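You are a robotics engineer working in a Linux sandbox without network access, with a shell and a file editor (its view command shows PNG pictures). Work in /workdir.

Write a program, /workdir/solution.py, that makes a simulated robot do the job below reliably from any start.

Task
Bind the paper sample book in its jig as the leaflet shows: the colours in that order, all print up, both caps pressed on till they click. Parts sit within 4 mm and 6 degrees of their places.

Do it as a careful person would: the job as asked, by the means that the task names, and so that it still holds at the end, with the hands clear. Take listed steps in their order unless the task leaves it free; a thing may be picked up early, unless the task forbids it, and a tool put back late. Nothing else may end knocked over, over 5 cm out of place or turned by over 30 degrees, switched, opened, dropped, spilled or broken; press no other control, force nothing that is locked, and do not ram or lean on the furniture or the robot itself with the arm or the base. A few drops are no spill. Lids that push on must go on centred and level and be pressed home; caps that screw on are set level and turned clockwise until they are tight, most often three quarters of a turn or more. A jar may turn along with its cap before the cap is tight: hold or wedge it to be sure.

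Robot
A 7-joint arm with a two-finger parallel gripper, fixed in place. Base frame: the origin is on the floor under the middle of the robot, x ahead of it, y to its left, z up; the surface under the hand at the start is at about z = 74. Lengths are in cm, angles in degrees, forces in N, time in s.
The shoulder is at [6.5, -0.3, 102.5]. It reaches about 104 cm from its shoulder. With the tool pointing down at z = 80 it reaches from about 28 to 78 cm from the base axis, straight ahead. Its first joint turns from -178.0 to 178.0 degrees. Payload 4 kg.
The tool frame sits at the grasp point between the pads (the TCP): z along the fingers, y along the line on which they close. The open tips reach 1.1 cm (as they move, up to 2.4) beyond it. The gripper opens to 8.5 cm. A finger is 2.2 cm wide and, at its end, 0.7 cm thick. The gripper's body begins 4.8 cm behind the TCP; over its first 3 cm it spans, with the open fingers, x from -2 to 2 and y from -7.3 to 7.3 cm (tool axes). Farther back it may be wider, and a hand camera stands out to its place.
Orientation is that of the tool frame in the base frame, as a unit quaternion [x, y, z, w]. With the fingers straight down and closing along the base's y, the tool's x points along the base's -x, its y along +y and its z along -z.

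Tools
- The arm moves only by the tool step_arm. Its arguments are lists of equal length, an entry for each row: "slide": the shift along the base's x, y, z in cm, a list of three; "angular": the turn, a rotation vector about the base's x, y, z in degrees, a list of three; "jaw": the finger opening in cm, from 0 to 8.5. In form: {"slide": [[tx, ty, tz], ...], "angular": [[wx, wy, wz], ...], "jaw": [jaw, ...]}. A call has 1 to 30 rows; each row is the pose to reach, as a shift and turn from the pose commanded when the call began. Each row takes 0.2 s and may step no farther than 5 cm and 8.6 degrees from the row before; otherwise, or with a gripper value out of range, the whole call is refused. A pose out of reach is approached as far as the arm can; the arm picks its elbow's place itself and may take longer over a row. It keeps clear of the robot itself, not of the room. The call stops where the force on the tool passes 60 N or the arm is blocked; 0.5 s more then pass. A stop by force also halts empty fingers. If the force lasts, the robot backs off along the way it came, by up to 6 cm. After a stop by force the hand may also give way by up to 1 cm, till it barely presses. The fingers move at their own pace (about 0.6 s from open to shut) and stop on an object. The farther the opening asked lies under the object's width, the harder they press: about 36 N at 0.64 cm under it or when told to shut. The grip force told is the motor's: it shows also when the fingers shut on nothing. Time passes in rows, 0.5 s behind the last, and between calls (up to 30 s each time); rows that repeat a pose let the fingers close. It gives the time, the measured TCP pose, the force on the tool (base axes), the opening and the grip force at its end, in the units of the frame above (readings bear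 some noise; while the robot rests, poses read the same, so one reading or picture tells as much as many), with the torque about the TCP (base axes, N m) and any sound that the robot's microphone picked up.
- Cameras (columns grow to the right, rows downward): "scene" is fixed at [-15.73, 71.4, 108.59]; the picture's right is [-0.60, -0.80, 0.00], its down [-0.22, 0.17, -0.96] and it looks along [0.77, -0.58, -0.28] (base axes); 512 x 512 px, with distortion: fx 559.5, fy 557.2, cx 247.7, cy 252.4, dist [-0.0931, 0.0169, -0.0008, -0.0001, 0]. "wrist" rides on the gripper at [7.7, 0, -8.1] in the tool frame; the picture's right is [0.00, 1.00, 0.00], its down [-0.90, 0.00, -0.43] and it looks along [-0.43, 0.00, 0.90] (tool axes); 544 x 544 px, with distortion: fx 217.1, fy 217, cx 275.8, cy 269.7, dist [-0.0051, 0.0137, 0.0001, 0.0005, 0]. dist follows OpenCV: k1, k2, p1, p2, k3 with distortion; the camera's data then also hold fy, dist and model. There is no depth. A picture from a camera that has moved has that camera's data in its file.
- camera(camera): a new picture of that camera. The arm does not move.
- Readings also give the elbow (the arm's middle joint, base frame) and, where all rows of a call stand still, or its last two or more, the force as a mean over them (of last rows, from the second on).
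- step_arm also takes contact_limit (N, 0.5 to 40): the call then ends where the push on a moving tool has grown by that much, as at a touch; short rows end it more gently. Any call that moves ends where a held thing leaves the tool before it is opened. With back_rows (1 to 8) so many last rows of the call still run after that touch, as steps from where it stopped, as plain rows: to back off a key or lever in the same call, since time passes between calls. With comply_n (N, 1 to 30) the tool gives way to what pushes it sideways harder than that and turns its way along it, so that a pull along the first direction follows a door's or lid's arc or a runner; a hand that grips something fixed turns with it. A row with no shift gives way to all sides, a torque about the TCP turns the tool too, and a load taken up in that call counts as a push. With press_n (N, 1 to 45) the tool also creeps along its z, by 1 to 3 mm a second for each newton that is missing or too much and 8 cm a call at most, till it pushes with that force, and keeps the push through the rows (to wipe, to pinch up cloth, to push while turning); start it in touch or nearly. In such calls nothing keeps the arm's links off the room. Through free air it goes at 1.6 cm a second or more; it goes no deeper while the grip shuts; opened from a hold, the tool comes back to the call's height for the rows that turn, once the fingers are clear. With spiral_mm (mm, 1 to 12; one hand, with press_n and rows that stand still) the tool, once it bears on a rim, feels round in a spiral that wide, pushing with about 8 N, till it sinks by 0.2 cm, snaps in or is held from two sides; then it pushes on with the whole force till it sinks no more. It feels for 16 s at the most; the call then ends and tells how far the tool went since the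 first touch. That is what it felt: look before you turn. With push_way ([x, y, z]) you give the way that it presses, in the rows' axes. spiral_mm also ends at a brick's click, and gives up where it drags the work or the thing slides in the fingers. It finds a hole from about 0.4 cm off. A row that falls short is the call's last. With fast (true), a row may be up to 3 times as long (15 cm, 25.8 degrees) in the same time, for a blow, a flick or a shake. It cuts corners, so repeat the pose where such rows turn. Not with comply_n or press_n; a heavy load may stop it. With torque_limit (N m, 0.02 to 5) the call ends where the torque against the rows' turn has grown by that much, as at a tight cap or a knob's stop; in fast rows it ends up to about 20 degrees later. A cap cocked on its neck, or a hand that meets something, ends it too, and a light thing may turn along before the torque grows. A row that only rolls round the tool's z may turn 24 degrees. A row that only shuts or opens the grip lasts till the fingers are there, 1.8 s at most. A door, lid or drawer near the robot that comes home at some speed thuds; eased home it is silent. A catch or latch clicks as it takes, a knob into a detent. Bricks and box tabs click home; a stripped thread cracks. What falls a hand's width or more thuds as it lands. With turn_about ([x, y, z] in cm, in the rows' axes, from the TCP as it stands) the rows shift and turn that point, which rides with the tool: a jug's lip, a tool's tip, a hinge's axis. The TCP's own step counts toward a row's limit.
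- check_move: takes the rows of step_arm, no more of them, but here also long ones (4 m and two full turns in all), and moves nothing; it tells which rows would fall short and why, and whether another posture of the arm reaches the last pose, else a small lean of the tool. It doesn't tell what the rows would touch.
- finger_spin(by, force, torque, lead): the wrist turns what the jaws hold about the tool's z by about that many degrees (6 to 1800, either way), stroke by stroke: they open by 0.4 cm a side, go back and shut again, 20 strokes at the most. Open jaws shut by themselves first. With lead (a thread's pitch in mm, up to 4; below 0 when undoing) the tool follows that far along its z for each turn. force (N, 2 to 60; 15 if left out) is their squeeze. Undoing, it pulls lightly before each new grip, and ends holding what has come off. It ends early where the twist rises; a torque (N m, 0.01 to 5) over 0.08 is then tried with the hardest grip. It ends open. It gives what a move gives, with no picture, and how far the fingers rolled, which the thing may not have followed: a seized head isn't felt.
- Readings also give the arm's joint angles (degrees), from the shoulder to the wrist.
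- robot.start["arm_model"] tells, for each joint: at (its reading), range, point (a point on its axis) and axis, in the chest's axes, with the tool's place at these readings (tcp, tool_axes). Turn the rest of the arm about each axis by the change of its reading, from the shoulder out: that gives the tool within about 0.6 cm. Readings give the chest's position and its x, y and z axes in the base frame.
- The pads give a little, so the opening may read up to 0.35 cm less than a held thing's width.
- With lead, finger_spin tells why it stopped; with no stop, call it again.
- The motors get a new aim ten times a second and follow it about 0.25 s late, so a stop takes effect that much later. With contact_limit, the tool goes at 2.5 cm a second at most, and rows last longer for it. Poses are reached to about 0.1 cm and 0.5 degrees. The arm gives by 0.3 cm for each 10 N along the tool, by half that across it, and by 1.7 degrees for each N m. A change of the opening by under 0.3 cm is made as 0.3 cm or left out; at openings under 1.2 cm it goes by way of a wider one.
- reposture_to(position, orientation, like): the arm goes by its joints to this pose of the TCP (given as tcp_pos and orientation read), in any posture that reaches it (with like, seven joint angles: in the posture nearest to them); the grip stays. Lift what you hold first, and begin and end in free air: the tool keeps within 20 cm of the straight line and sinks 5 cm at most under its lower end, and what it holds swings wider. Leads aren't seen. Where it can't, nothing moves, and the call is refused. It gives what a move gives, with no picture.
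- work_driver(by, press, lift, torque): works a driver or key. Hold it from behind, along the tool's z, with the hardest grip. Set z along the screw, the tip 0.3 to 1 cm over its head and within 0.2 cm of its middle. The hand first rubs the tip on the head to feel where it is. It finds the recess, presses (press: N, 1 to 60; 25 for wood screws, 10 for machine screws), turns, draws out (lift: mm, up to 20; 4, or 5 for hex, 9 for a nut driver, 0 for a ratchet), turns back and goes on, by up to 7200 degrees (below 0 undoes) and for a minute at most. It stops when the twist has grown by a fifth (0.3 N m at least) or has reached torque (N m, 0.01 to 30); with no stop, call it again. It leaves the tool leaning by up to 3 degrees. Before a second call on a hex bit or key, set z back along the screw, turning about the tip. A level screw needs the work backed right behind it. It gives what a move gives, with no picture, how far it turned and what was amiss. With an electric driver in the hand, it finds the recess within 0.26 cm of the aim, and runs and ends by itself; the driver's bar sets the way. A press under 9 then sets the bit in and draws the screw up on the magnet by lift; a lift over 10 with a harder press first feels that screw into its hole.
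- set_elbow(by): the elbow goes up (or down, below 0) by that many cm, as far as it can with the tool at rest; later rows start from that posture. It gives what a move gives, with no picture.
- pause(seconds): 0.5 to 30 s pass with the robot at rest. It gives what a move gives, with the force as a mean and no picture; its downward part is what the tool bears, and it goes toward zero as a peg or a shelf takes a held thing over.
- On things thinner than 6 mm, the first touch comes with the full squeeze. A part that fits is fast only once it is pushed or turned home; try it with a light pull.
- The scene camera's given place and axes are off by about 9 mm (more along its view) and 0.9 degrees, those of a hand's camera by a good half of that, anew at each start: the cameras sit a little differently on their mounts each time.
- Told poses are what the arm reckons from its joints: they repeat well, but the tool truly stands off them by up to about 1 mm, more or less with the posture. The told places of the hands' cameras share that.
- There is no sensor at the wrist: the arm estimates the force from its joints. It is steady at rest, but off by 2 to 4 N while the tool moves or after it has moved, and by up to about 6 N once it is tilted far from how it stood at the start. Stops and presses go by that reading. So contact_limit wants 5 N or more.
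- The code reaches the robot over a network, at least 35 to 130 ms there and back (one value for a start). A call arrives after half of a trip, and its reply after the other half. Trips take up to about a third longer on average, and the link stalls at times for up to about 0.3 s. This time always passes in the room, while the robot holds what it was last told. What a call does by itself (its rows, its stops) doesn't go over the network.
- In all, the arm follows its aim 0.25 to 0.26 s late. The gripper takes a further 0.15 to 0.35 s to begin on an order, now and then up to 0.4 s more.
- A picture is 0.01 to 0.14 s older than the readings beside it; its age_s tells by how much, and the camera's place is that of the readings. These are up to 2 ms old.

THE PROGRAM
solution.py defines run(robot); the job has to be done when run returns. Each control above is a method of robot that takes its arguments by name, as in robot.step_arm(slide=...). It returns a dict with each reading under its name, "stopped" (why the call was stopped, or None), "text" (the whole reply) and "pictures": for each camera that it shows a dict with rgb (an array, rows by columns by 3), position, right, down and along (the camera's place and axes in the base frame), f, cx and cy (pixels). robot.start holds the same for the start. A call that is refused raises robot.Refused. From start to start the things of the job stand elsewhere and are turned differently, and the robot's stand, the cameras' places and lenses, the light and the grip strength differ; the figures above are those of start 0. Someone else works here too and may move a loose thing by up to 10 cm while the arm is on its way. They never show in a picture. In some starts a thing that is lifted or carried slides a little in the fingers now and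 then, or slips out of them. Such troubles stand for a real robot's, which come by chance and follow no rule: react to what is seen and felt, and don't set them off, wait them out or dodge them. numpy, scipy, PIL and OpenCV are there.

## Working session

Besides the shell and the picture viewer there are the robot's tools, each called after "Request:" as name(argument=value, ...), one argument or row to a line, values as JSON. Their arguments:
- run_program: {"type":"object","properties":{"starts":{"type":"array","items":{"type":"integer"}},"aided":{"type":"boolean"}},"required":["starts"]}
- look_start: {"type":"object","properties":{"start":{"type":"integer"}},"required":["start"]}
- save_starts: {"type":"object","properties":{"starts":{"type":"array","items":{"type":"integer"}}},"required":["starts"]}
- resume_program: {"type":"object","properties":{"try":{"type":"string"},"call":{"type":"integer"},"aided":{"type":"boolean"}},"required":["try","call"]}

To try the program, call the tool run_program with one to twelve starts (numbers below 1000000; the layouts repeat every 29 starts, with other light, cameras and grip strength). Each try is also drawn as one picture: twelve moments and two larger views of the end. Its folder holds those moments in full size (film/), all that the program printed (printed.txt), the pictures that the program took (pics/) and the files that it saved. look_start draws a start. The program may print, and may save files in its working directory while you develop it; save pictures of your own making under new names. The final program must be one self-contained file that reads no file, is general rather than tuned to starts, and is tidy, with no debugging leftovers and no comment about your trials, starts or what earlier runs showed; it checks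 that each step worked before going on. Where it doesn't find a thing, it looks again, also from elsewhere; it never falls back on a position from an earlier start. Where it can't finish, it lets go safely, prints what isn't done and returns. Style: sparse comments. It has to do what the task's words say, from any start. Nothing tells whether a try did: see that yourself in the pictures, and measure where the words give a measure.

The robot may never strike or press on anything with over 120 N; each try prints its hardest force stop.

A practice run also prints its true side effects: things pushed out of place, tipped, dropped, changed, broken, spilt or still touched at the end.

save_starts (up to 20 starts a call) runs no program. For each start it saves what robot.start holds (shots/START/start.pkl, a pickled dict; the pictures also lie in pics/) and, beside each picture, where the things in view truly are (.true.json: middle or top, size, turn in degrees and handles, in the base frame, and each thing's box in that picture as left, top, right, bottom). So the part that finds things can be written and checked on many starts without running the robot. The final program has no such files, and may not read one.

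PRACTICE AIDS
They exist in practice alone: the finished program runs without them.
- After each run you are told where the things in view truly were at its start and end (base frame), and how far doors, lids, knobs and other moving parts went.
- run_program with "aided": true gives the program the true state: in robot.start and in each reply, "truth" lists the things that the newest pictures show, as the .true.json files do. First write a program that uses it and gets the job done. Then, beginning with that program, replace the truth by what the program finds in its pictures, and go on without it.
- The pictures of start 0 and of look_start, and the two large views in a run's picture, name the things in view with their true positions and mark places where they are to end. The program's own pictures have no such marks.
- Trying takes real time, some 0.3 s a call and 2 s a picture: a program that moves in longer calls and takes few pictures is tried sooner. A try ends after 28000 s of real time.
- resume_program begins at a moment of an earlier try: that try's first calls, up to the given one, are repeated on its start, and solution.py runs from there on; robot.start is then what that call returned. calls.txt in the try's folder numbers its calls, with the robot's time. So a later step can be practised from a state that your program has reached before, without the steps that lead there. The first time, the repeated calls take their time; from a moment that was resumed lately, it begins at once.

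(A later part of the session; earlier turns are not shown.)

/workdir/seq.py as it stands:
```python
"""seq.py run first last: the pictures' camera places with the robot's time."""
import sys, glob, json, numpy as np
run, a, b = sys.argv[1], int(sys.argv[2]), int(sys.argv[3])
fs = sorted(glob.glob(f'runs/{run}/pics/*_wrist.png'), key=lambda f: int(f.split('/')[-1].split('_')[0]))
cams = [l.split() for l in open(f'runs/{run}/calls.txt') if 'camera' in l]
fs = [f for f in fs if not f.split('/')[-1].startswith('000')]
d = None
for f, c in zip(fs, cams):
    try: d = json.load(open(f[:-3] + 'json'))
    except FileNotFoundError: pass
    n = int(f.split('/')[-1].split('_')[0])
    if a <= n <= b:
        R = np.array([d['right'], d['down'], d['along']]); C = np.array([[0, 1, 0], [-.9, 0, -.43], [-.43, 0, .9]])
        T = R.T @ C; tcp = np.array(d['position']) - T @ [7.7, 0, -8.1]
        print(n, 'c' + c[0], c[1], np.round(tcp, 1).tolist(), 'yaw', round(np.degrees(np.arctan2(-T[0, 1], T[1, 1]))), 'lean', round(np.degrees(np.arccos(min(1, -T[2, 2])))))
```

```bash
cd /workdir && python3 seq.py 040_start150 900 2400 | awk '{printf "%s %s %s%s%s y%s l%s | ", $1,$3,$4,$5,$6,$8,$10; if (NR%3==0) printf "\n"}' | head -120; cat > mm.py <<'EOF'
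"""mm.py out run n1 n2 ...: montage of wrist pictures (upper middle crop)."""
import sys, cv2, numpy as np
out, run = sys.argv[1:3]; tiles = []
for n in sys.argv[3:]:
    im = cv2.imread(f'runs/{run}/pics/{int(n):03d}_wrist.png')
    t = cv2.resize(im[120:440, 112:432], (280, 280), interpolation=cv2.INTER_AREA); cv2.putText(t, n, (2, 14), 0, 0.5, (0, 0, 255)); tiles.append(t)
while len(tiles) % 5: tiles.append(np.zeros_like(tiles[0]))
cv2.imwrite(out, np.vstack([np.hstack(tiles[i:i + 5]) for i in range(0, len(tiles), 5)]))
EOF
python3 mm.py /tmp/m.png 040_start150 515 535 543 545 558 633 649 651 664 716 733 751 770 804 826 849 868 880 895 899
```

```text
904 1246.1 [41.8,39.9,79.3] y-54 l28 | 908 1254.0 [25.1,48.1,79.4] y168 l38 | 912 1260.0 [31.0,40.5,79.8] y-122 l16 | 
916 1265.9 [40.4,38.6,79.4] y-51 l38 | 920 1275.4 [27.2,47.7,79.3] y168 l28 | 924 1281.4 [31.1,40.5,80.9] y-122 l16 | 
928 1287.3 [39.3,40.2,79.2] y-52 l28 | 932 1293.4 [35.3,45.0,84.6] y-62 l55 | 936 1301.1 [50.5,46.5,92.7] y146 l38 | 
938 1304.2 [54.5,35.6,96.6] y-144 l16 | 940 1307.3 [63.8,28.4,92.7] y-74 l38 | 944 1313.7 [55.0,47.0,86.6] y147 l38 | 
947 1317.7 [56.4,38.6,89.6] y-143 l16 | 950 1321.8 [64.3,34.9,86.5] y-72 l38 | 954 1331.9 [27.2,47.7,79.3] y168 l28 | 
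958 1337.8 [31.1,40.5,80.9] y-122 l16 | 962 1343.7 [39.4,40.2,79.3] y-52 l28 | 966 1354.1 [21.2,49.0,88.4] y168 l38 | 
969 1358.1 [30.6,39.6,92.9] y-122 l16 | 972 1362.1 [43.2,35.3,88.5] y-52 l38 | 976 1370.1 [27.2,47.7,79.2] y168 l29 | 
980 1376.0 [31.2,40.5,80.9] y-122 l16 | 985 1382.0 [39.4,40.1,79.3] y-52 l28 | 989 1388.0 [35.3,45.0,84.6] y-62 l55 | 
993 1395.9 [50.5,46.5,92.7] y146 l38 | 995 1399.0 [54.5,35.5,96.6] y-144 l16 | 997 1402.0 [63.8,28.4,92.7] y-74 l38 | 
1000 1408.4 [54.9,47.0,86.5] y147 l38 | 1003 1412.4 [56.5,38.6,89.6] y-143 l16 | 1006 1416.5 [64.3,34.9,86.5] y-73 l38 | 
1010 1426.9 [27.2,47.7,79.3] y168 l29 | 1014 1432.8 [31.2,40.5,80.9] y-122 l16 | 1018 1438.7 [39.4,40.2,79.2] y-52 l28 | 
1022 1449.5 [21.2,49.0,88.5] y168 l38 | 1025 1453.5 [30.6,39.6,92.9] y-122 l16 | 1029 1457.5 [43.2,35.3,88.5] y-52 l38 | 
1033 1465.8 [27.2,47.7,79.3] y168 l29 | 1037 1471.7 [31.1,40.5,80.9] y-122 l16 | 1041 1477.6 [39.4,40.1,79.3] y-52 l28 | 
1045 1489.3 [10.0,55.9,79.4] y-174 l38 | 1049 1495.4 [17.9,50.6,79.7] y-103 l16 | 1053 1501.3 [27.4,51.8,79.5] y-34 l38 | 
1056 1506.1 [24.0,38.5,103.3] y-115 l27 | 1058 1507.9 [36.1,29.9,103.3] y-135 l27 | 1060 1509.7 [44.6,17.8,103.3] y-155 l27 | 
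1062 1511.5 [48.4,3.5,103.3] y-175 l26 | 1064 1513.3 [47.1,-11.2,103.3] y165 l26 | 1066 1514.9 [41.0,-3.1,99.9] y175 l19 | 
1068 1516.7 [39.0,12.0,99.9] y-160 l18 | 1070 1518.5 [30.7,24.8,99.9] y-135 l18 | 1072 1520.4 [17.9,32.9,99.9] y-110 l18 | 
1075 1529.0 [58.1,50.3,78.8] y146 l48 | 1080 1534.8 [60.8,40.3,87.8] y-143 l16 | 1084 1540.3 [69.3,35.5,80.5] y-74 l38 | 
1088 1547.7 [54.0,48.7,86.2] y149 l39 | 1091 1551.8 [55.9,40.4,89.2] y-141 l16 | 1094 1555.9 [63.5,37.3,87.6] y-71 l28 | 
1098 1565.0 [27.1,48.0,79.3] y168 l29 | 1102 1571.1 [31.1,40.7,80.9] y-122 l16 | 1106 1577.0 [39.4,40.4,79.3] y-52 l28 | 
1110 1583.1 [35.3,45.0,84.6] y-62 l55 | 1114 1591.6 [50.6,46.4,92.7] y146 l38 | 1116 1594.7 [54.6,35.4,96.5] y-144 l16 | 
1118 1598.5 [63.8,28.4,92.6] y-74 l38 | 1121 1604.8 [54.9,47.0,86.4] y147 l38 | 1124 1608.8 [56.5,38.7,89.5] y-143 l16 | 
1127 1612.8 [64.2,34.9,86.4] y-72 l38 | 1132 1622.5 [27.2,47.7,79.2] y168 l28 | 1136 1628.6 [31.1,40.5,80.8] y-122 l15 | 
1140 1634.7 [39.4,40.1,79.2] y-52 l28 | 1144 1646.0 [21.1,49.0,88.5] y168 l38 | 1147 1650.0 [30.6,39.6,92.8] y-122 l16 | 
1150 1654.0 [43.1,35.3,88.5] y-52 l38 | 1154 1661.8 [27.2,47.7,79.2] y168 l29 | 1158 1667.7 [31.1,40.5,80.8] y-122 l16 | 
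1162 1673.6 [39.4,40.1,79.2] y-52 l28 | 1166 1685.2 [10.0,56.0,79.4] y-173 l38 | 1170 1691.3 [17.9,50.6,79.8] y-104 l16 | 
1174 1697.2 [27.4,51.9,79.4] y-33 l38 | 1177 1702.0 [23.9,38.5,103.3] y-115 l27 | 1179 1703.8 [36.1,30.0,103.3] y-135 l27 | 
1181 1705.6 [44.5,17.9,103.3] y-155 l27 | 1184 1707.5 [48.4,3.5,103.3] y-175 l26 | 1186 1709.4 [47.0,-11.2,103.3] y165 l26 | 
1188 1711.0 [40.9,-3.2,99.9] y175 l19 | 1190 1712.8 [38.9,12.0,99.9] y-160 l18 | 1192 1714.6 [30.7,24.8,99.9] y-135 l18 | 
1194 1716.4 [17.9,32.9,99.9] y-110 l19 | 1197 1723.8 [27.3,47.8,79.3] y168 l29 | 1201 1729.8 [31.2,40.6,80.9] y-122 l15 | 
1205 1735.7 [39.5,40.2,79.2] y-52 l28 | 1209 1745.8 [26.1,28.2,79.4] y149 l38 | 1213 1752.0 [30.0,19.8,80.9] y-141 l6 | 
1217 1758.2 [37.6,14.5,79.4] y-71 l38 | 1221 1767.3 [34.4,22.3,83.4] y-80 l55 | 1223 1768.5 [34.3,22.4,78.9] y-80 l55 | 
1238 1796.3 [29.8,48.1,79.3] y166 l28 | 1243 1802.2 [33.4,40.7,80.9] y-124 l15 | 1247 1808.2 [41.6,40.0,79.3] y-54 l29 | 
1251 1818.8 [26.0,42.1,78.4] y-159 l55 | 1257 1834.0 [38.0,46.1,85.1] y-179 l35 | 1261 1841.1 [35.9,46.0,84.7] y179 l55 | 
1263 1842.3 [35.8,46.1,80.4] y179 l55 | 1277 1866.2 [29.7,48.0,79.3] y166 l29 | 1281 1872.1 [33.3,40.6,80.9] y-124 l15 | 
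1285 1878.0 [41.6,40.0,79.3] y-54 l28 | 1289 1885.4 [36.8,45.8,84.9] y-124 l13 | 1291 1886.6 [36.7,45.9,80.5] y-124 l12 | 
1297 1894.5 [50.6,46.5,92.7] y146 l38 | 1299 1897.5 [54.6,35.5,96.6] y-144 l15 | 1301 1900.7 [63.8,28.5,92.7] y-74 l38 | 
1304 1906.9 [55.0,47.0,86.5] y147 l38 | 1307 1910.9 [56.6,38.6,89.6] y-143 l16 | 1310 1914.9 [64.3,34.8,86.5] y-73 l38 | 
1314 1922.8 [29.6,48.0,79.3] y166 l28 | 1318 1928.8 [33.3,40.6,80.9] y-124 l15 | 1322 1934.8 [41.5,40.0,79.3] y-54 l28 | 
1326 1940.8 [37.1,46.1,85.1] y-34 l13 | 1328 1942.1 [37.1,46.2,80.7] y-34 l12 | 1334 1953.1 [50.6,46.5,92.8] y146 l38 | 
1336 1956.1 [54.6,35.6,96.7] y-144 l16 | 1338 1959.2 [63.9,28.4,92.7] y-74 l38 | 1341 1965.4 [55.0,47.0,86.5] y148 l38 | 
1344 1969.4 [56.6,38.6,89.6] y-142 l16 | 1347 1973.4 [64.3,34.9,86.5] y-73 l38 | 1351 1981.8 [29.6,48.0,79.3] y166 l28 | 
1355 1987.8 [33.3,40.6,80.9] y-124 l15 | 1359 1993.7 [41.5,40.0,79.3] y-54 l28 | 1364 2000.0 [37.3,45.6,85.1] y-64 l36 | 
1366 2001.2 [37.2,45.6,80.6] y-64 l36 | 1371 2010.8 [50.6,46.5,92.7] y146 l39 | 1373 2013.9 [54.5,35.6,96.6] y-144 l16 | 
1375 2016.9 [63.8,28.5,92.7] y-74 l38 | 1378 2023.1 [55.0,47.1,86.6] y148 l38 | 1381 2027.1 [56.5,38.7,89.6] y-142 l16 | 
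1384 2031.1 [64.2,34.9,86.5] y-73 l38 | 1388 2040.6 [29.5,48.0,79.2] y166 l29 | 1392 2046.5 [33.2,40.7,80.9] y-124 l16 | 
1396 2052.5 [41.4,40.0,79.3] y-54 l29 | 1400 2059.5 [37.6,46.2,85.1] y-4 l36 | 1402 2060.7 [37.6,46.2,80.6] y-4 l36 | 
1410 2073.8 [60.4,41.5,89.0] y-143 l36 | 1414 2078.2 [61.1,42.8,87.7] y-143 l37 | 1428 2095.3 [61.4,42.4,89.3] y-143 l36 | 
1438 2116.1 [27.2,47.7,79.0] y168 l28 | 1442 2122.0 [31.1,40.5,80.6] y-122 l15 | 1446 2127.9 [39.3,40.1,79.1] y-52 l28 | 
1456 2149.6 [27.2,47.8,79.2] y168 l28 | 1460 2155.5 [31.2,40.5,80.9] y-122 l15 | 1464 2161.4 [39.3,40.2,79.3] y-52 l28 | 
1474 2183.6 [27.0,48.1,79.2] y169 l28 | 1478 2189.5 [31.1,40.9,80.9] y-121 l16 | 1482 2195.4 [39.3,40.6,79.3] y-51 l28 | 
1486 2204.9 [27.1,46.6,79.4] y168 l29 | 1490 2210.8 [31.0,39.3,81.1] y-122 l16 | 1495 2216.9 [39.2,38.9,79.5] y-53 l28 | 
1499 2225.2 [33.4,44.4,84.8] y-153 l55 | 1501 2226.5 [33.4,44.4,80.3] y-153 l56 | 1525 2272.0 [50.6,46.5,92.7] y147 l38 | 
1527 2275.2 [54.4,35.6,96.6] y-144 l15 | 1529 2278.4 [63.8,28.5,92.8] y-74 l38 | 1532 2284.4 [57.3,44.2,87.9] y145 l28 | 
1535 2288.4 [58.0,35.9,89.6] y-145 l16 | 1538 2292.5 [65.6,31.8,86.6] y-75 l38 | 1543 2301.3 [27.1,46.6,79.3] y168 l28 | 
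1547 2307.2 [31.0,39.3,80.9] y-122 l16 | 1551 2313.2 [39.2,38.9,79.4] y-53 l28 | 1555 2323.7 [21.1,48.0,88.5] y168 l38 | 
1558 2327.7 [30.4,38.5,93.0] y-123 l16 | 1561 2331.7 [43.0,34.0,88.5] y-52 l38 | 1567 2342.7 [9.9,56.1,79.5] y-173 l38 | 
1571 2348.6 [17.8,50.7,79.8] y-103 l15 | 1575 2354.6 [27.3,51.9,79.5] y-33 l38 | 1579 2363.1 [27.3,46.7,79.3] y167 l28 | 
1583 2369.0 [31.1,39.4,81.0] y-123 l16 | 1587 2375.1 [39.4,38.9,79.4] y-53 l28 | 1591 2383.7 [33.4,44.4,84.8] y-152 l55 | 
1593 2384.9 [33.5,44.4,80.3] y-153 l56 | 1617 2430.6 [50.5,46.6,92.7] y146 l38 | 1619 2433.8 [54.5,35.6,96.6] y-144 l15 | 
1621 2436.8 [63.8,28.5,92.7] y-74 l38 | 1624 2442.9 [57.3,44.1,87.9] y145 l28 | 1627 2446.9 [58.0,35.9,89.5] y-145 l15 | 
1630 2450.9 [65.5,31.8,86.5] y-75 l38 | 1635 2460.1 [27.2,46.7,79.2] y168 l28 | 1640 2466.0 [31.0,39.5,80.9] y-123 l15 | 
1644 2471.9 [39.3,39.0,79.3] y-52 l28 | 1648 2480.5 [33.5,44.4,84.8] y-152 l55 | 1650 2481.8 [33.5,44.5,80.3] y-152 l56 | 
1674 2527.5 [50.5,46.4,92.8] y146 l39 | 1676 2530.6 [54.5,35.6,96.7] y-144 l16 | 1678 2533.8 [63.8,28.5,92.8] y-74 l38 | 
1681 2539.8 [57.2,44.1,87.9] y144 l28 | 1684 2543.8 [58.0,35.9,89.6] y-146 l16 | 1687 2548.0 [65.5,31.8,86.5] y-76 l38 | 
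1692 2556.9 [27.2,46.7,79.3] y167 l29 | 1696 2562.8 [31.1,39.4,81.0] y-123 l16 | 1700 2568.7 [39.3,39.0,79.3] y-53 l28 | 
1704 2577.3 [33.4,44.4,84.6] y-153 l60 | 1706 2578.5 [33.4,44.3,80.2] y-153 l60 | 1731 2624.9 [50.6,46.5,92.7] y146 l38 | 
1733 2628.0 [54.6,35.5,96.6] y-144 l15 | 1735 2631.0 [63.8,28.4,92.7] y-74 l38 | 1738 2637.2 [57.3,44.1,87.9] y145 l28 | 
1741 2641.2 [58.0,35.9,89.5] y-146 l15 | 1744 2645.2 [65.5,31.7,86.5] y-76 l38 | 1749 2654.4 [27.2,46.6,79.2] y167 l28 | 
1753 2660.4 [31.2,39.4,80.9] y-123 l16 | 1757 2666.3 [39.4,38.9,79.2] y-53 l28 | 1761 2674.8 [33.6,44.3,84.8] y-153 l55 | 
1763 2676.1 [33.6,44.4,80.3] y-153 l56 | 1787 2721.4 [50.6,46.6,92.7] y147 l38 | 1789 2724.4 [54.5,35.6,96.7] y-144 l16 | 
1791 2727.6 [63.8,28.5,92.7] y-74 l38 | 1795 2733.8 [57.3,44.2,87.8] y145 l28 | 1798 2737.8 [58.1,36.0,89.6] y-145 l16 | 
1801 2741.8 [65.6,31.8,86.5] y-75 l38 | 1806 2750.8 [27.3,46.7,79.2] y168 l28 | 1810 2756.7 [31.2,39.5,80.9] y-122 l16 | 
1814 2762.7 [39.4,39.0,79.3] y-52 l28 | 1818 2773.2 [21.3,48.1,88.5] y168 l38 | 1821 2777.2 [30.7,38.7,92.9] y-123 l16 | 
1824 2781.3 [43.2,34.1,88.5] y-52 l38 | 1828 2789.2 [27.7,47.0,79.3] y168 l29 | 1832 2795.1 [31.6,39.7,80.9] y-123 l16 | 
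1836 2801.0 [39.8,39.2,79.3] y-53 l28 | 1841 2813.8 [35.1,44.5,85.1] y88 l35 | 1843 2815.0 [35.1,44.5,80.6] y87 l35 | 
1858 2847.7 [11.5,50.1,79.3] y-175 l29 | 1864 2865.2 [17.5,44.3,80.9] y-105 l16 | 1868 2871.3 [25.4,46.5,79.3] y-34 l28 | 
1873 2878.2 [18.4,51.3,85.0] y-43 l35 | 1877 2883.9 [25.8,44.5,79.4] y-43 l35 | 1881 2890.6 [18.7,51.1,85.0] y-44 l30 | 
1883 2891.8 [18.7,51.1,80.5] y-44 l30 | 1897 2918.5 [11.5,50.0,79.3] y-174 l28 | 1901 2924.5 [17.5,44.3,80.9] y-105 l15 | 
1905 2930.4 [25.4,46.4,79.3] y-34 l28 | 1909 2937.9 [19.0,50.5,85.1] y-104 l13 | 1911 2939.2 [19.0,50.4,80.5] y-104 l13 | 
1921 2954.7 [50.5,46.5,92.8] y146 l38 | 1923 2957.7 [54.5,35.5,96.6] y-144 l16 | 1925 2960.9 [63.8,28.5,92.8] y-74 l38 | 
1928 2966.9 [57.3,44.1,87.9] y145 l29 | 1931 2970.9 [58.0,35.9,89.6] y-145 l16 | 1934 2975.0 [65.6,31.8,86.5] y-75 l38 | 
1939 2984.3 [19.2,52.1,79.3] y178 l29 | 1943 2990.2 [24.4,45.7,80.9] y-112 l16 | 1947 2996.2 [32.5,46.7,79.3] y-42 l28 | 
1951 3004.1 [16.5,55.9,79.5] y-180 l38 | 1955 3010.1 [23.7,49.7,79.8] y-110 l16 | 1959 3016.0 [33.4,49.9,79.4] y-40 l38 | 
1964 3026.1 [13.1,52.3,88.5] y178 l38 | 1968 3030.1 [24.1,44.7,92.9] y-112 l16 | 1971 3034.0 [37.1,42.6,88.5] y-42 l38 | 
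1975 3041.9 [18.4,55.8,79.3] y-180 l28 | 1979 3047.8 [23.7,49.6,81.0] y-110 l16 | 1983 3053.7 [31.9,50.9,79.3] y-40 l28 | 
1987 3060.9 [25.0,46.7,79.5] y-96 l35 | 1991 3066.3 [25.8,53.6,84.7] y-96 l16 | 1995 3072.1 [25.9,54.4,84.8] y-96 l55 | 
1997 3073.3 [25.9,54.5,80.3] y-96 l54 | 2011 3100.7 [11.4,50.1,79.3] y-174 l29 | 2015 3106.6 [17.4,44.4,80.9] y-104 l16 | 
2019 3112.6 [25.3,46.5,79.3] y-34 l28 | 2023 3120.0 [19.1,50.1,85.1] y-105 l13 | 2025 3121.2 [19.1,50.0,80.5] y-105 l13 | 
2033 3133.7 [63.2,38.1,88.9] y-100 l13 | 2037 3138.1 [63.9,39.2,87.5] y-100 l13 | 2051 3155.2 [63.5,39.3,89.2] y-100 l13 | 
2058 3167.8 [52.9,34.7,104.1] y-144 l10 | 
```

View /tmp/m.png

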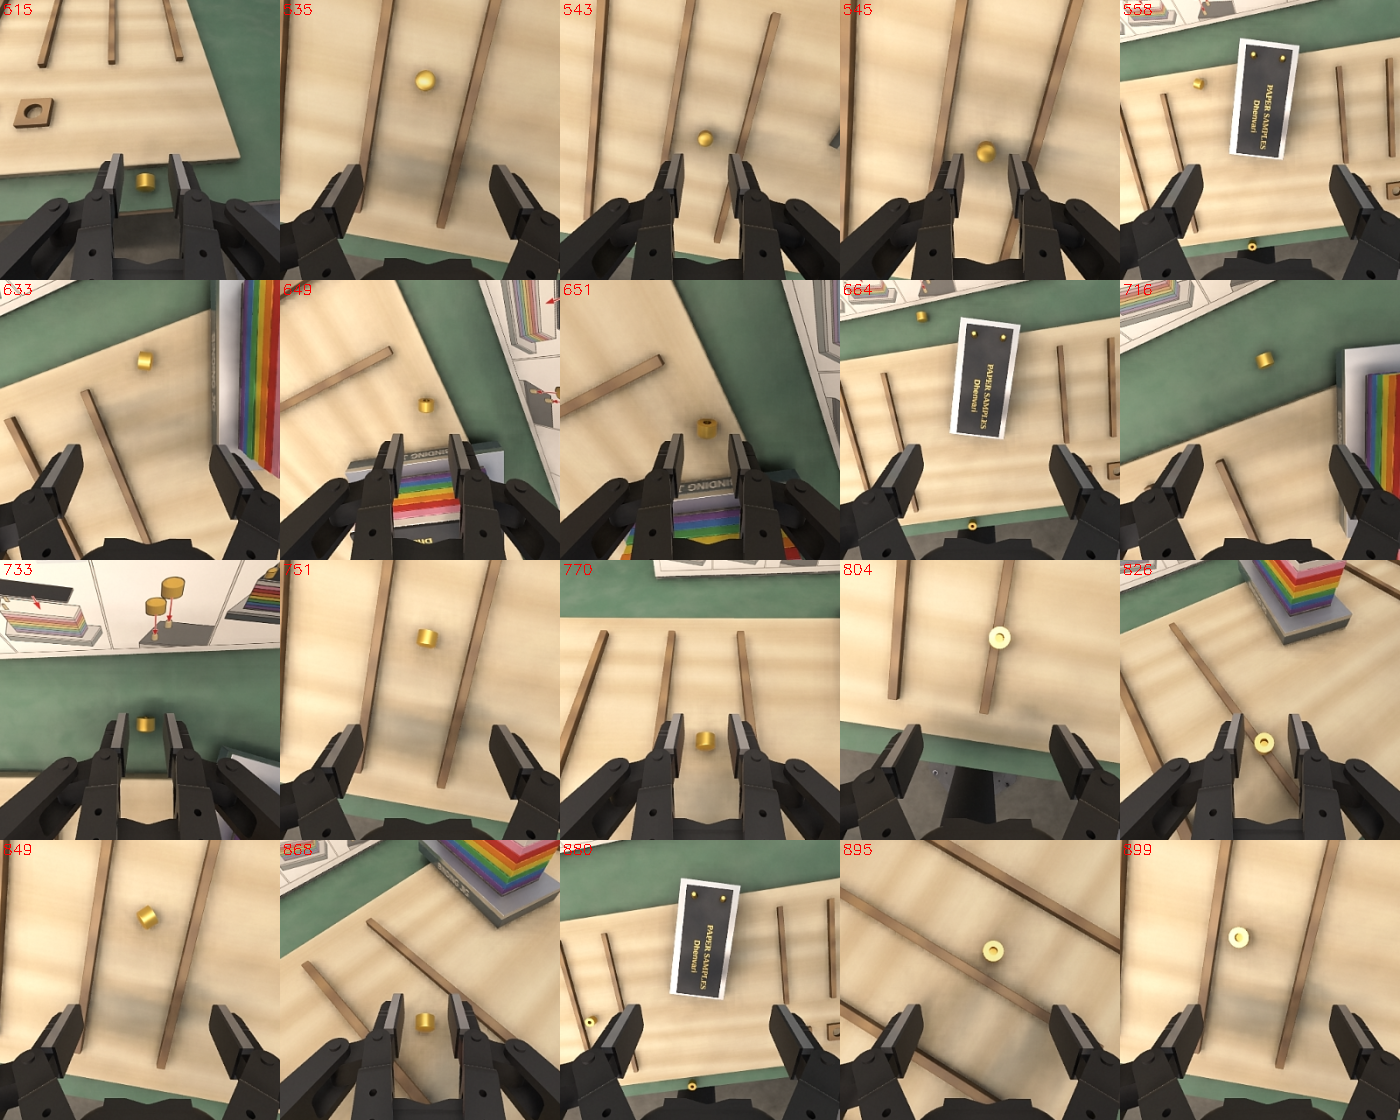

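```bash
cd /workdir && python3 mm.py /tmp/m.png 040_start150 924 932 989 1110 1136 1251 1263 1281 1291 1328 1366 1402 1442 1460 1478 1490 1499 1501 1841 1843; sed -n '1425,1456p' runs/040_start150/calls.txt | tr '\n' ';'; echo; sed -n '715,728p;775,790p' runs/040_start150/calls.txt | tr '\n' ';'; cat exp/full.py; cat mk.sh
```

```text
1425 2215.3 s step_arm;1426 2216.8 s step_arm;1427 2216.9 s camera;1428 2220.1 s step_arm;1429 2224.1 s step_arm;1430 2225.2 s step_arm;1431 2225.2 s camera;1432 2226.4 s step_arm;1433 2226.5 s camera;1434 2227.4 s step_arm;1435 2229.2 s step_arm;1436 2231.1 s step_arm;1437 2232.5 s step_arm;1438 2234.0 s step_arm;1439 2235.4 s step_arm;1440 2240.2 s step_arm;1441 2240.9 s step_arm;1442 2242.1 s step_arm;1443 2243.2 s step_arm;1444 2243.9 s step_arm;1445 2248.5 s step_arm;1446 2250.1 s step_arm;1447 2252.9 s step_arm;1448 2254.7 s step_arm;1449 2256.2 s step_arm;1450 2257.6 s step_arm;1451 2258.9 s step_arm;1452 2268.2 s reposture_to;1453 2272.0 s step_arm;1454 2272.0 s camera;1455 2275.1 s step_arm;1456 2275.2 s camera;
715 1019.4 s step_arm;716 1019.4 s camera;717 1020.6 s step_arm;718 1020.6 s camera;719 1021.6 s step_arm;720 1023.4 s step_arm;721 1025.3 s step_arm;722 1026.7 s step_arm;723 1028.2 s step_arm;724 1029.6 s step_arm;725 1035.7 s reposture_to;726 1037.3 s step_arm;727 1038.5 s step_arm;728 1040.2 s step_arm;775 1120.7 s step_arm;776 1122.7 s step_arm;777 1124.0 s step_arm;778 1125.4 s step_arm;779 1126.7 s step_arm;780 1130.3 s step_arm;781 1131.9 s step_arm;782 1134.2 s step_arm;783 1135.9 s step_arm;784 1137.5 s step_arm;785 1138.9 s step_arm;786 1140.2 s step_arm;787 1153.3 s reposture_to;788 1156.2 s step_arm;789 1157.8 s step_arm;790 1157.8 s camera;
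def state_of(job):
    b = job.bench
    return dict(gains=job.arm.gains, lens=job.arm.lens, floor=b.floor, tray=b.tray, jig=b.jig, slots=b.slots, holders=b.holders,
                parts=[(p.pose, p.sure, p.fitted) for p in b.posts + b.leaves + b.caps], tints=[l.tint for l in b.leaves], contrasts=[l.contrast for l in b.leaves], last=job.last_held and job.last_held.name, hints=[p.hint for p in b.parts], p=job.arm.p, R=job.arm.R, jaw=job.arm.jaw)

def restore(job, S):
    b = job.bench
    job.arm.gains = S.get('gains', np.ones(3)); job.arm.lens = S['lens']; b.floor, b.tray, b.jig, b.slots, b.holders = (S[k] for k in ('floor', 'tray', 'jig', 'slots', 'holders'))
    job.arm.p, job.arm.R, job.arm.jaw = S['p'], S['R'], S['jaw']
    for part, (pose, sure, fitted) in zip(b.posts + b.leaves + b.caps, S['parts']):
        part.pose, part.sure, part.fitted = pose, sure, fitted
    for l, t in zip(b.leaves, S.get('tints', [np.zeros(3)] * 10)): l.tint = t
    for l, t in zip(b.leaves, S.get('contrasts', [0.2] * 9 + [0.5])): l.contrast = t
    for p, t in zip(b.parts, S.get('hints', [None] * 14)): p.hint = t
    job.last_held = {p.name: p for p in b.parts}.get(S.get('last'))
    def once(): del b.locate_jig
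    b.survey, b.locate_jig = lambda: None, once

RESUME = None
EXPERIMENT = None
INJECT, MOST = {}, 1
#INSERT

def run(robot):
    robot = Spy(robot)
    job = Binder(robot)
    states = {}
    robot.job, robot.inject, robot.most = job, INJECT, MOST
    see_to = job.see_to
    def spy(part, *a):
        states[robot.calls] = (robot.calls, _pickle.loads(_pickle.dumps(state_of(job))))
        states.setdefault(part.name, states[robot.calls])
        print('=== begin', part.name, robot.calls)
        return see_to(part, *a)
    job.see_to = spy
    if RESUME: restore(job, _pickle.loads(RESUME))
    try:
        if EXPERIMENT: EXPERIMENT(job)
        else: job.bind()
        say('finished')
    except Trouble as t:
        say('FAILED', t)
    finally:
        _pickle.dump(dict(state_of(job), states=states), open('state.pkl', 'wb'))
        print('lens', job.arm.lens, 'floor', job.bench.floor)
#!/bin/bash
# usage: mk.sh experiment.py   -> solution.py = sources + hook + experiment
cd /workdir; cat src/[a-y]_*.py dev_hook.py "$1" > solution.py; python3 -m py_compile solution.py
```

View /tmp/m.png

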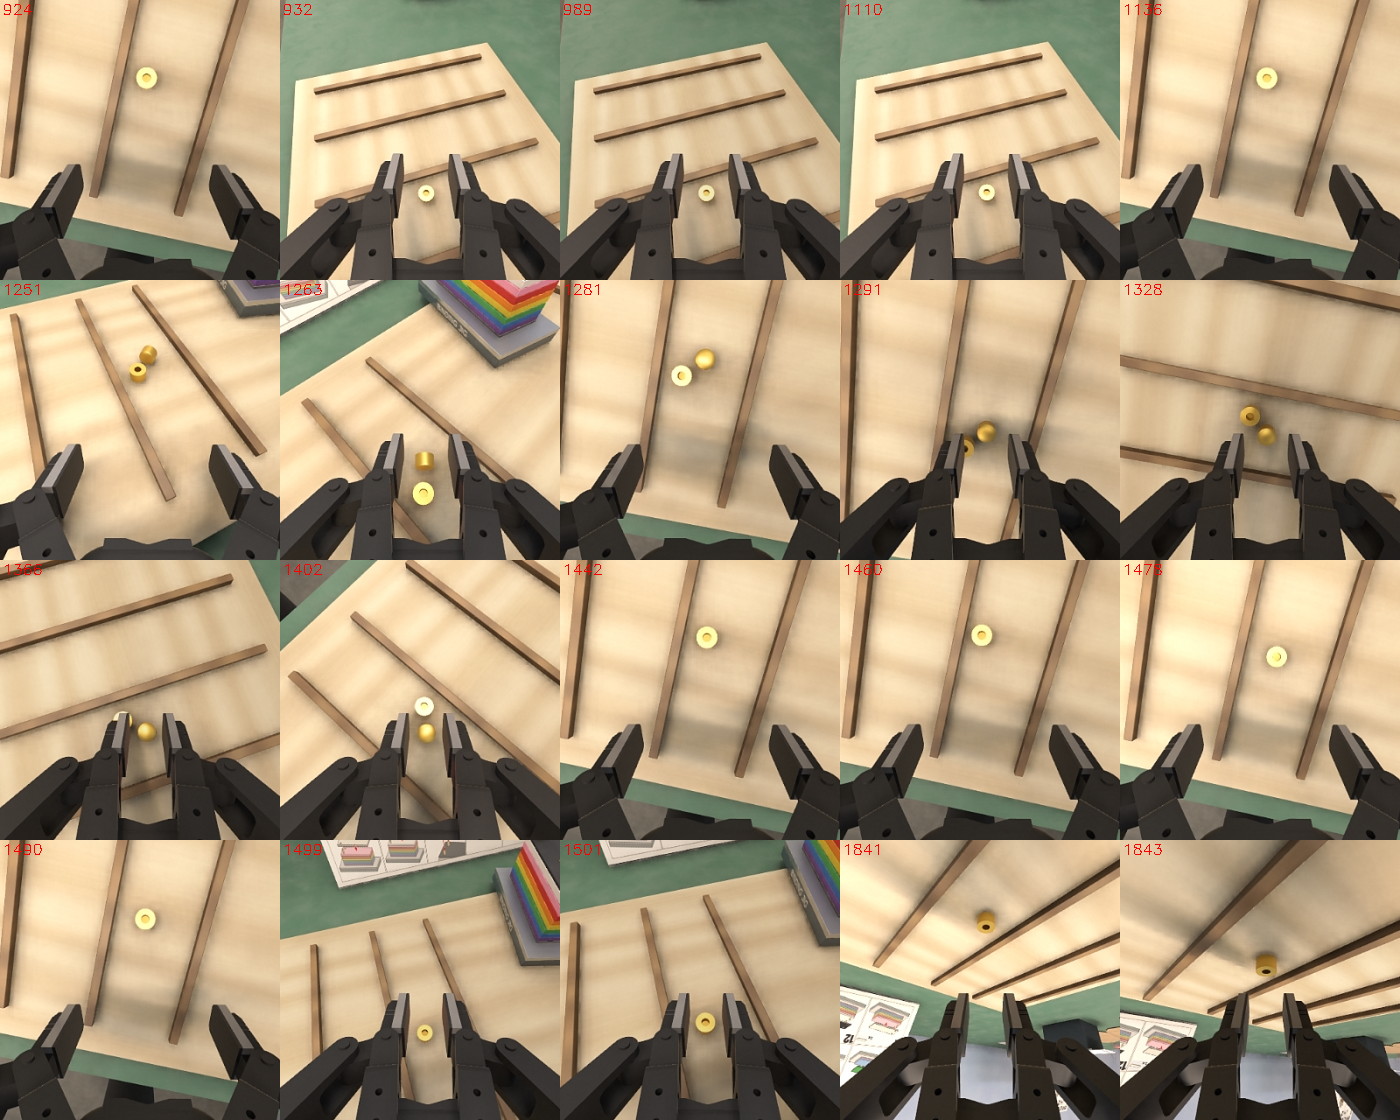

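```bash
cd /workdir && cat src/c_brass.py && sed -n 1,140p src/b_view.py
```

```text
def frame_along(axis):
    side = unit(np.cross(axis, [1.0, 0, 0] if abs(axis[0]) < 0.7 else [0, 1.0, 0]))
    return np.column_stack([side, np.cross(axis, side), axis])


def flanks(base, axis, radius, spots, view):
    """The two outlines of a cylinder's side, at the given distances along its axis."""
    sight = view.p - base
    sight -= axis * (sight @ axis)
    reach = np.linalg.norm(sight) + 1e-9
    lean = min(radius / reach, 1.0)
    parts = []
    for sign in (-1, 1):
        out = (lean * sight + sign * np.sqrt(1 - lean ** 2) * np.cross(axis, sight)) / reach
        parts.append((base + np.outer(spots, axis) + radius * out, np.tile(axis, (len(spots), 1)),
                      np.tile(out, (len(spots), 1)), np.full(len(spots), float(lean < 0.5))))
    return join(parts)


def rim(centre, R, facing, radius, view):
    """The part of a cylinder's rim that stands against the background; facing is +1 or -1 along z."""
    points, tangent, out, _ = circle(centre, R, radius, 32)
    sight, end = unit(view.p - points), facing * R[:, 2]
    side, face = np.sum(sight * out, 1), sight @ end
    outward = out * np.abs(face)[:, None] + end * np.abs(side)[:, None]
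    return points, tangent, outward, 1.0 * (side * face < 0.02)


def silhouette(points, centre, view, count=40):
    """The outline of a small convex body that is given by points on it."""
    ray = centre - view.p
    side = unit(np.cross(view.R[:, 1], ray))
    normals = circle(np.zeros(3), np.column_stack([side, np.cross(unit(ray), side), unit(ray)]), 1.0, 3 * count)[0]
    flat = (points - view.p) * (ray @ ray / ((points - view.p) @ ray))[:, None] - ray
    ways = normals[::3]
    reach = (flat @ normals.T).max(0) / np.maximum(ways @ normals.T, 1e-6)
    out = normals[reach.argmin(1)]
    return centre + reach.min(1)[:, None] * ways, np.cross(unit(ray), out), out, np.ones(count)


def turned_outline(profile, pose, view):
    points = np.vstack([circle(spot(pose, z=z), pose[1], radius, 32)[0] for radius, z in profile])
    return silhouette(points, pose[0], view)


def cap_outline(pose, view):
    """A cap's pose has its origin at the middle and z towards the domed end."""
    return turned_outline(((CAP_RADIUS, -0.6), (CAP_RADIUS, 0.38), (0.72, 0.47), (0.5, 0.55), (0.2, 0.6)), pose, view)


def stub_outline(pose, view):
    """The end of a post that stands out of the full book, with the origin just under its tip."""
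    profile = (POST_RADIUS, -0.5), (POST_RADIUS, 0.05), (TIP_RADIUS, 0.2)
    points, tangent, outward, _ = turned_outline(profile, pose, view)
    return points, tangent, outward, 1.0 * (outward[:, 2] > -0.12)


def by_hue(view, span):
    return view.brass


def by_hue_first(view, span):
    """Brass stands out best by its hue, but its edge lies more truly in the plain picture."""
    return view.brass if span > 1.5 else None


def stands_out(view, p):
    """Whether there is a small brass thing at p."""
    inner, outer = (np.median(view.sample(view.project(circle(p, view.R, radius)[0]), view.brass))
                    for radius in (0.45, 1.5))
    return inner > outer + 20


def bore_contrast(view, centre, R):
    inner, outer = (view.sample(view.project(circle(centre, R, radius, 16)[0]))[:, :2].sum(1)
                    for radius in (0.17, 0.57))
    return 1 - np.percentile(inner, 30) / np.percentile(outer, 15)


def find_tip(view, expected, radius):
    """Where a post's flat tip shows as a light disc in a darker ring, or None."""
    steps = np.linspace(-radius, radius, int(radius / 0.02) + 1)
    centres = on_plate((expected, np.eye(3)), steps, steps)
    ring, green = circle(np.zeros(3), np.eye(3), 1.0, 16)[0], np.ascontiguousarray(view.rgb[..., 1])
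    inner, outer = (np.log(view.sample(view.project(centres[:, None] + r * ring), green) + 20) for r in (0.13, 0.27))
    contrast = np.minimum(inner - outer, 0.2).mean(1) - inner.std(1)
    best = centres[np.argmax(contrast)]
    x, share = fit([view], lambda x, _: circle(best + [x[0], x[1], 0], np.eye(3), TIP_RADIUS + x[2]),
                   np.zeros(3), (0.05, 0.05, 0.02), (1.5, 1), lambda *_: green)
    print('  disc', best + [x[0], x[1], 0] - expected, round(x[2], 3), round(contrast.max(), 2), round(share, 2))
    return best + [x[0], x[1], 0] if contrast.max() > 0.04 and share > 0.6 else None


def shaft_outline(pose, view):
    return flanks(pose[0], pose[1][:, 2], POST_RADIUS, np.linspace(2, POST_LENGTH - 0.5, 20), view)


def post_outline(pose, view, sunk=False):
    """A post's pose has its origin under the head and z along the shaft."""
    p, R = pose
    axis = R[:, 2]
    shoulder = p + HEAD_HEIGHT * axis
    head = circle(shoulder, R, HEAD_RADIUS, 32) if sunk else rim(shoulder, R, 1, HEAD_RADIUS, view)
    toward = unit(np.cross(axis, np.cross(view.p - p, axis)))
    behind_shaft = (head[2] @ toward < 0) & (np.abs((head[0] - p) @ np.cross(axis, toward)) < POST_RADIUS + 0.15)
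    parts = [head[:3] + (head[3] * ~behind_shaft,)]
    if not sunk:
        parts.append(rim(p, R, -1, HEAD_RADIUS, view))
    spots = np.linspace(HEAD_HEIGHT + 0.3, POST_LENGTH - 0.5, 24)
    shaft = flanks(p, axis, POST_RADIUS, spots, view)
    ray = shaft[0] - view.p
    beyond = view.p + ray * ((shoulder - view.p) @ axis / (ray @ axis + 1e-9))[:, None]
    shaft[3] *= np.linalg.norm(beyond - shoulder, axis=1) > HEAD_RADIUS + 0.1
    return join(parts + [shaft])


def brass_spots(views, centre, radius, heights):
    """Places where all views that see them show a small brass thing, with scores, the best first."""
    scale, spots = 5, []
    disc = cv2.getStructuringElement(cv2.MORPH_ELLIPSE, (17, 17))
    for z in heights:
        total, least, count = 0, np.inf, 0
        for view in views:
            places, brass, seen = view.chart(level(at_height(centre, z)), radius, scale, view.brass)
            brass = cv2.GaussianBlur(brass, (0, 0), 0.8)
            blob = cv2.GaussianBlur(cv2.morphologyEx(brass, cv2.MORPH_TOPHAT, disc), (0, 0), 2.2)
            seen &= np.linalg.norm((places - view.p)[..., :2], axis=-1) < 1.2 * (view.p[2] - z)
            seen = cv2.erode(seen.astype(np.uint8), np.ones((5, 5))) > 0
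            total, count = total + blob * seen, count + seen
            least = np.minimum(least, np.where(seen, blob, np.inf))
        score = np.where(count > 0, 0.7 * least + 0.3 * total / np.maximum(count, 1), 0).astype(np.float32)
        for ij in map(tuple, np.argwhere((score == cv2.dilate(score, disc)) & (score > 18))):
            spots.append((score[ij], places[ij]))
    kept = []
    for score, place in sorted(spots, key=lambda spot: -spot[0]):
        if all(gap(place, other) > 1.5 for _, other in kept):
            kept.append((score, place))
    return kept


def shaft_from(views, head):
    """The level way from a lying post's head along which its shaft shows best."""
    ways = np.array([heading(yaw) for yaw in range(0, 360, 3)])
    lines = head + np.linspace(1.5, 6, 10)[:, None] * (ways - 0.07 * UP)[:, None]
    across, score = np.cross(UP, ways)[:, None], 0
    for view in views:
        left, middle, right = (view.sample(view.project(lines + aside * across), view.brass) for aside in (-1, 0, 1))
        score += np.percentile(middle - (left + right) / 2, 30, axis=1)
    return ways[np.argmax(score)]


def has_shaft(views, pose):
    """Whether a thin brass rod runs along the pose's z."""
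    axis = pose[1][:, 2]
    line = pose[0] + np.outer(np.linspace(2.5, 6.5, 9), axis)
    ridges = []
    for view in views:
        side = np.cross(axis, view.p - pose[0])
        if np.linalg.norm(side) < 4 or not view.clear(view.project(line)).all():
            continue
        band = view.sample(view.project(line[:, None] + np.outer(np.linspace(-1.2, 1.2, 25), unit(side))), view.brass)
        ridges.append(np.median(band[:, 7:18].max(1) - np.maximum(band[:, :3].mean(1), band[:, -3:].mean(1))))
    return bool(ridges) and np.median(ridges) > 15

def hidden(eye, points, boxes):
    """Whether one of the boxes stands between the eye and each of the points."""
    behind = np.zeros(points.shape[:-1], bool)
    for plate, (p, R) in boxes:
        start, rays = (eye - p) @ R, (points - eye) @ R + 1e-9
        low = (0.15 - np.array([plate.length / 2, plate.width / 2, plate.height]) - start) / rays
        high = (np.array([plate.length / 2, plate.width / 2, 0]) - 0.15 - start) / rays
        behind |= np.minimum(low, high).max(-1).clip(0) < np.maximum(low, high).min(-1).clip(None, 1)
    return behind


class View:
    """A hand camera picture.

    lens holds the camera's corrections: shift, turn, focal length, centre. blinds are boxes that hide things.
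    """

    def __init__(self, picture, lens, gains, tool, opening, blinds):
        self.picture, self.tool, self.opening, self.blinds = picture, tool, opening, blinds
        axes = np.array([picture['right'], picture['down'], picture['along']], float).T
        self.told = np.array(picture['position'], float), squared(axes)
        self.dist = np.array(picture.get('dist', np.zeros(5)), float)
        self.correct(lens)
        self.balance(gains)

    def balance(self, gains):
        self.rgb = np.minimum(self.picture['rgb'] * gains, 255).astype(np.float32)
        self.brass = 600 * (self.rgb[..., :2].min(-1) - self.rgb[..., 2]) / (self.rgb.sum(-1) + 30)

    def correct(self, lens):
        pic = self.picture
        self.p = self.told[0] + self.told[1] @ lens[:3]
        self.R = self.told[1] @ turn(lens[3:6])
        self.f = np.array([pic['f'], pic.get('fy', pic['f'])]) + lens[6]
        self.c = np.array([pic['cx'], pic['cy']]) - 0.5 + lens[7:9]
        self.hand_uv = self.project(self.tool[0] + self.tool[1] @ [1.1, 0, tip_reach(self.opening)])

    def project(self, points):
        local = (np.asarray(points, float) - self.p) @ self.R
        depth = np.maximum(local[..., 2], 1e-3)
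        x, y = np.clip(local[..., 0] / depth, -3, 3), np.clip(local[..., 1] / depth, -3, 3)
        k1, k2, p1, p2, k3 = self.dist
        r2 = x * x + y * y
        radial = 1 + r2 * (k1 + r2 * (k2 + r2 * k3))
        return self.c + self.f * np.stack([x * radial + 2 * p1 * x * y + p2 * (r2 + 2 * x * x),
                                           y * radial + 2 * p2 * x * y + p1 * (r2 + 2 * y * y)], -1)

    def clear(self, uv):
        """Whether pixels lie in the picture and are not hidden by the gripper."""
        inside = np.all((uv > 4) & (uv < np.array(self.rgb.shape[1::-1]) - 5), -1)
        across, below = np.abs(uv[..., 0] - self.hand_uv[0]), uv[..., 1] - self.hand_uv[1]
        inner = 8.1 * self.opening - 1
        outer = 9.3 * self.opening + 34 + 0.8 * np.maximum(below, 0)
        return inside & ((below < -2) | ((across < inner) & (below < 105)) | ((across > outer) & (below < 45)))

    def hides(self, points):
        return hidden(self.p, points, self.blinds)

    def sample(self, uv, image=None):
        flat = uv.reshape(-1, uv.shape[-2], 2).astype(np.float32)
        image = self.rgb if image is None else image
        values = cv2.remap(image, flat, None, cv2.INTER_LINEAR, borderMode=cv2.BORDER_REPLICATE)
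        return values.reshape(uv.shape[:-1] + image.shape[2:])

    def colour(self, points):
        """The median colour at those of the points that can be seen."""
        uv = self.project(points)
        seen = self.clear(uv)
        return np.median(self.sample(uv[seen]), 0) if seen.any() else np.full(3, np.nan)

    def chart(self, plane, radius, scale, image=None):
        """The x-y plane of a pose as seen from straight over it: places, colours, visibility."""
        steps = np.arange(-int(radius * scale), int(radius * scale) + 1) / scale
        places = plane[0] + np.stack(np.meshgrid(steps, steps), -1) @ plane[1][:, :2].T
        uv = self.project(places)
        return places, self.sample(uv, image), self.clear(uv) & ~self.hides(places)

    def edges(self, uv, normal, span, image):
        """The offset of the best edge along each normal, and how strong it is."""
        steps = np.arange(-span - 1.5, span + 1.6, 0.25)
        profile = self.sample(uv[:, None] + steps[:, None] * normal[:, None], image)
        slope = 4 * gaussian_filter1d(profile, 2.4, axis=1, order=1, mode='nearest')
        strength = np.linalg.norm(slope, axis=-1) if slope.ndim == 3 else np.maximum(-slope, 0)
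        left, mid, right = strength[:, :-2], strength[:, 1:-1], strength[:, 2:]
        steps = steps[1:-1]
        peaks = (mid >= left) & (mid > right) & (np.abs(steps) <= span)
        best = np.argmax(peaks * mid * np.exp(-0.7 * (steps / span) ** 2), 1)
        rows = np.arange(len(uv))
        a, b, c = left[rows, best], mid[rows, best], right[rows, best]
        offset = steps[best] + 0.125 * (c - a) / np.maximum(2 * b - a - c, 1e-6)
        return offset, b * peaks[rows, best]


def fit(views, outline, start, sigma, spans, channel=None, bloom=1e-3):
    """Fits a model to edges. outline(x, view) gives points, tangents, outward ways and weights.

    bloom is by how many pixels the whole outline may look too wide or too narrow.
    Returns the parameters and the share of the visible outline that lies on an edge.
    """
    start, sigma = np.array(start, float), np.array(sigma, float)
    x, share = start.copy(), 0.0
    nudges = np.diag(np.minimum(sigma, 1.0) * 0.01)
    for span in spans:
        rows, offsets, weights, total = [], [], [], 0.0
        for view in views:
            points, tangent, outward, weight = outline(x, view)
            uv = view.project(points)
            weight = weight * (view.clear(uv) & ~view.hides(points))
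            total += np.minimum(2 * weight, 1).sum()
            along = view.project(points + 0.01 * tangent) - uv
            normal = unit(along[:, ::-1] * [1, -1] + 1e-9)
            normal *= np.sign(np.sum(normal * (view.project(points + 0.01 * outward) - uv), 1))[:, None]
            offset, strength = view.edges(uv, normal, span, channel and channel(view, span))
            weight = weight * np.clip(strength / 4 - 0.5, 0, 1)
            moved = [view.project(outline(x + d, view)[0]) - uv for d in nudges]
            rows.append(np.sum(np.array(moved) * normal, -1).T / nudges.diagonal())
            offsets.append(np.where(weight > 0, offset, 0))
            weights.append(weight)
        J, offset, weight = np.vstack(rows), np.concatenate(offsets), np.concatenate(weights)
        J, prior, step = np.c_[J, np.ones(len(J))], np.r_[sigma, bloom] ** -2.0, np.zeros(len(x) + 1)
        for scale in np.geomspace(span, max(span / 6, 0.3), 5):
            w = weight / (1 + ((offset - J @ step) / scale) ** 2) ** 2 / scale ** 2
            step = np.linalg.solve(J.T * w @ J + np.diag(prior), J.T * w @ offset + np.r_[start - x, 0] * prior)
        x += step[:-1]
        share = np.sum(np.minimum(2 * weight, 1) * (np.abs(offset - J @ step) < 0.8)) / max(total, 20)
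    return x, share


def circle(centre, R, radius, count=24):
    angles = np.arange(count) * 2 * np.pi / count
    out = np.outer(np.cos(angles), R[:, 0]) + np.outer(np.sin(angles), R[:, 1])
    return centre + radius * out, np.cross(R[:, 2], out), out, np.ones(count)


def join(parts):
    return [np.concatenate(column) for column in zip(*parts)]


def plate_outline(plate, pose, view, holes=True):
```

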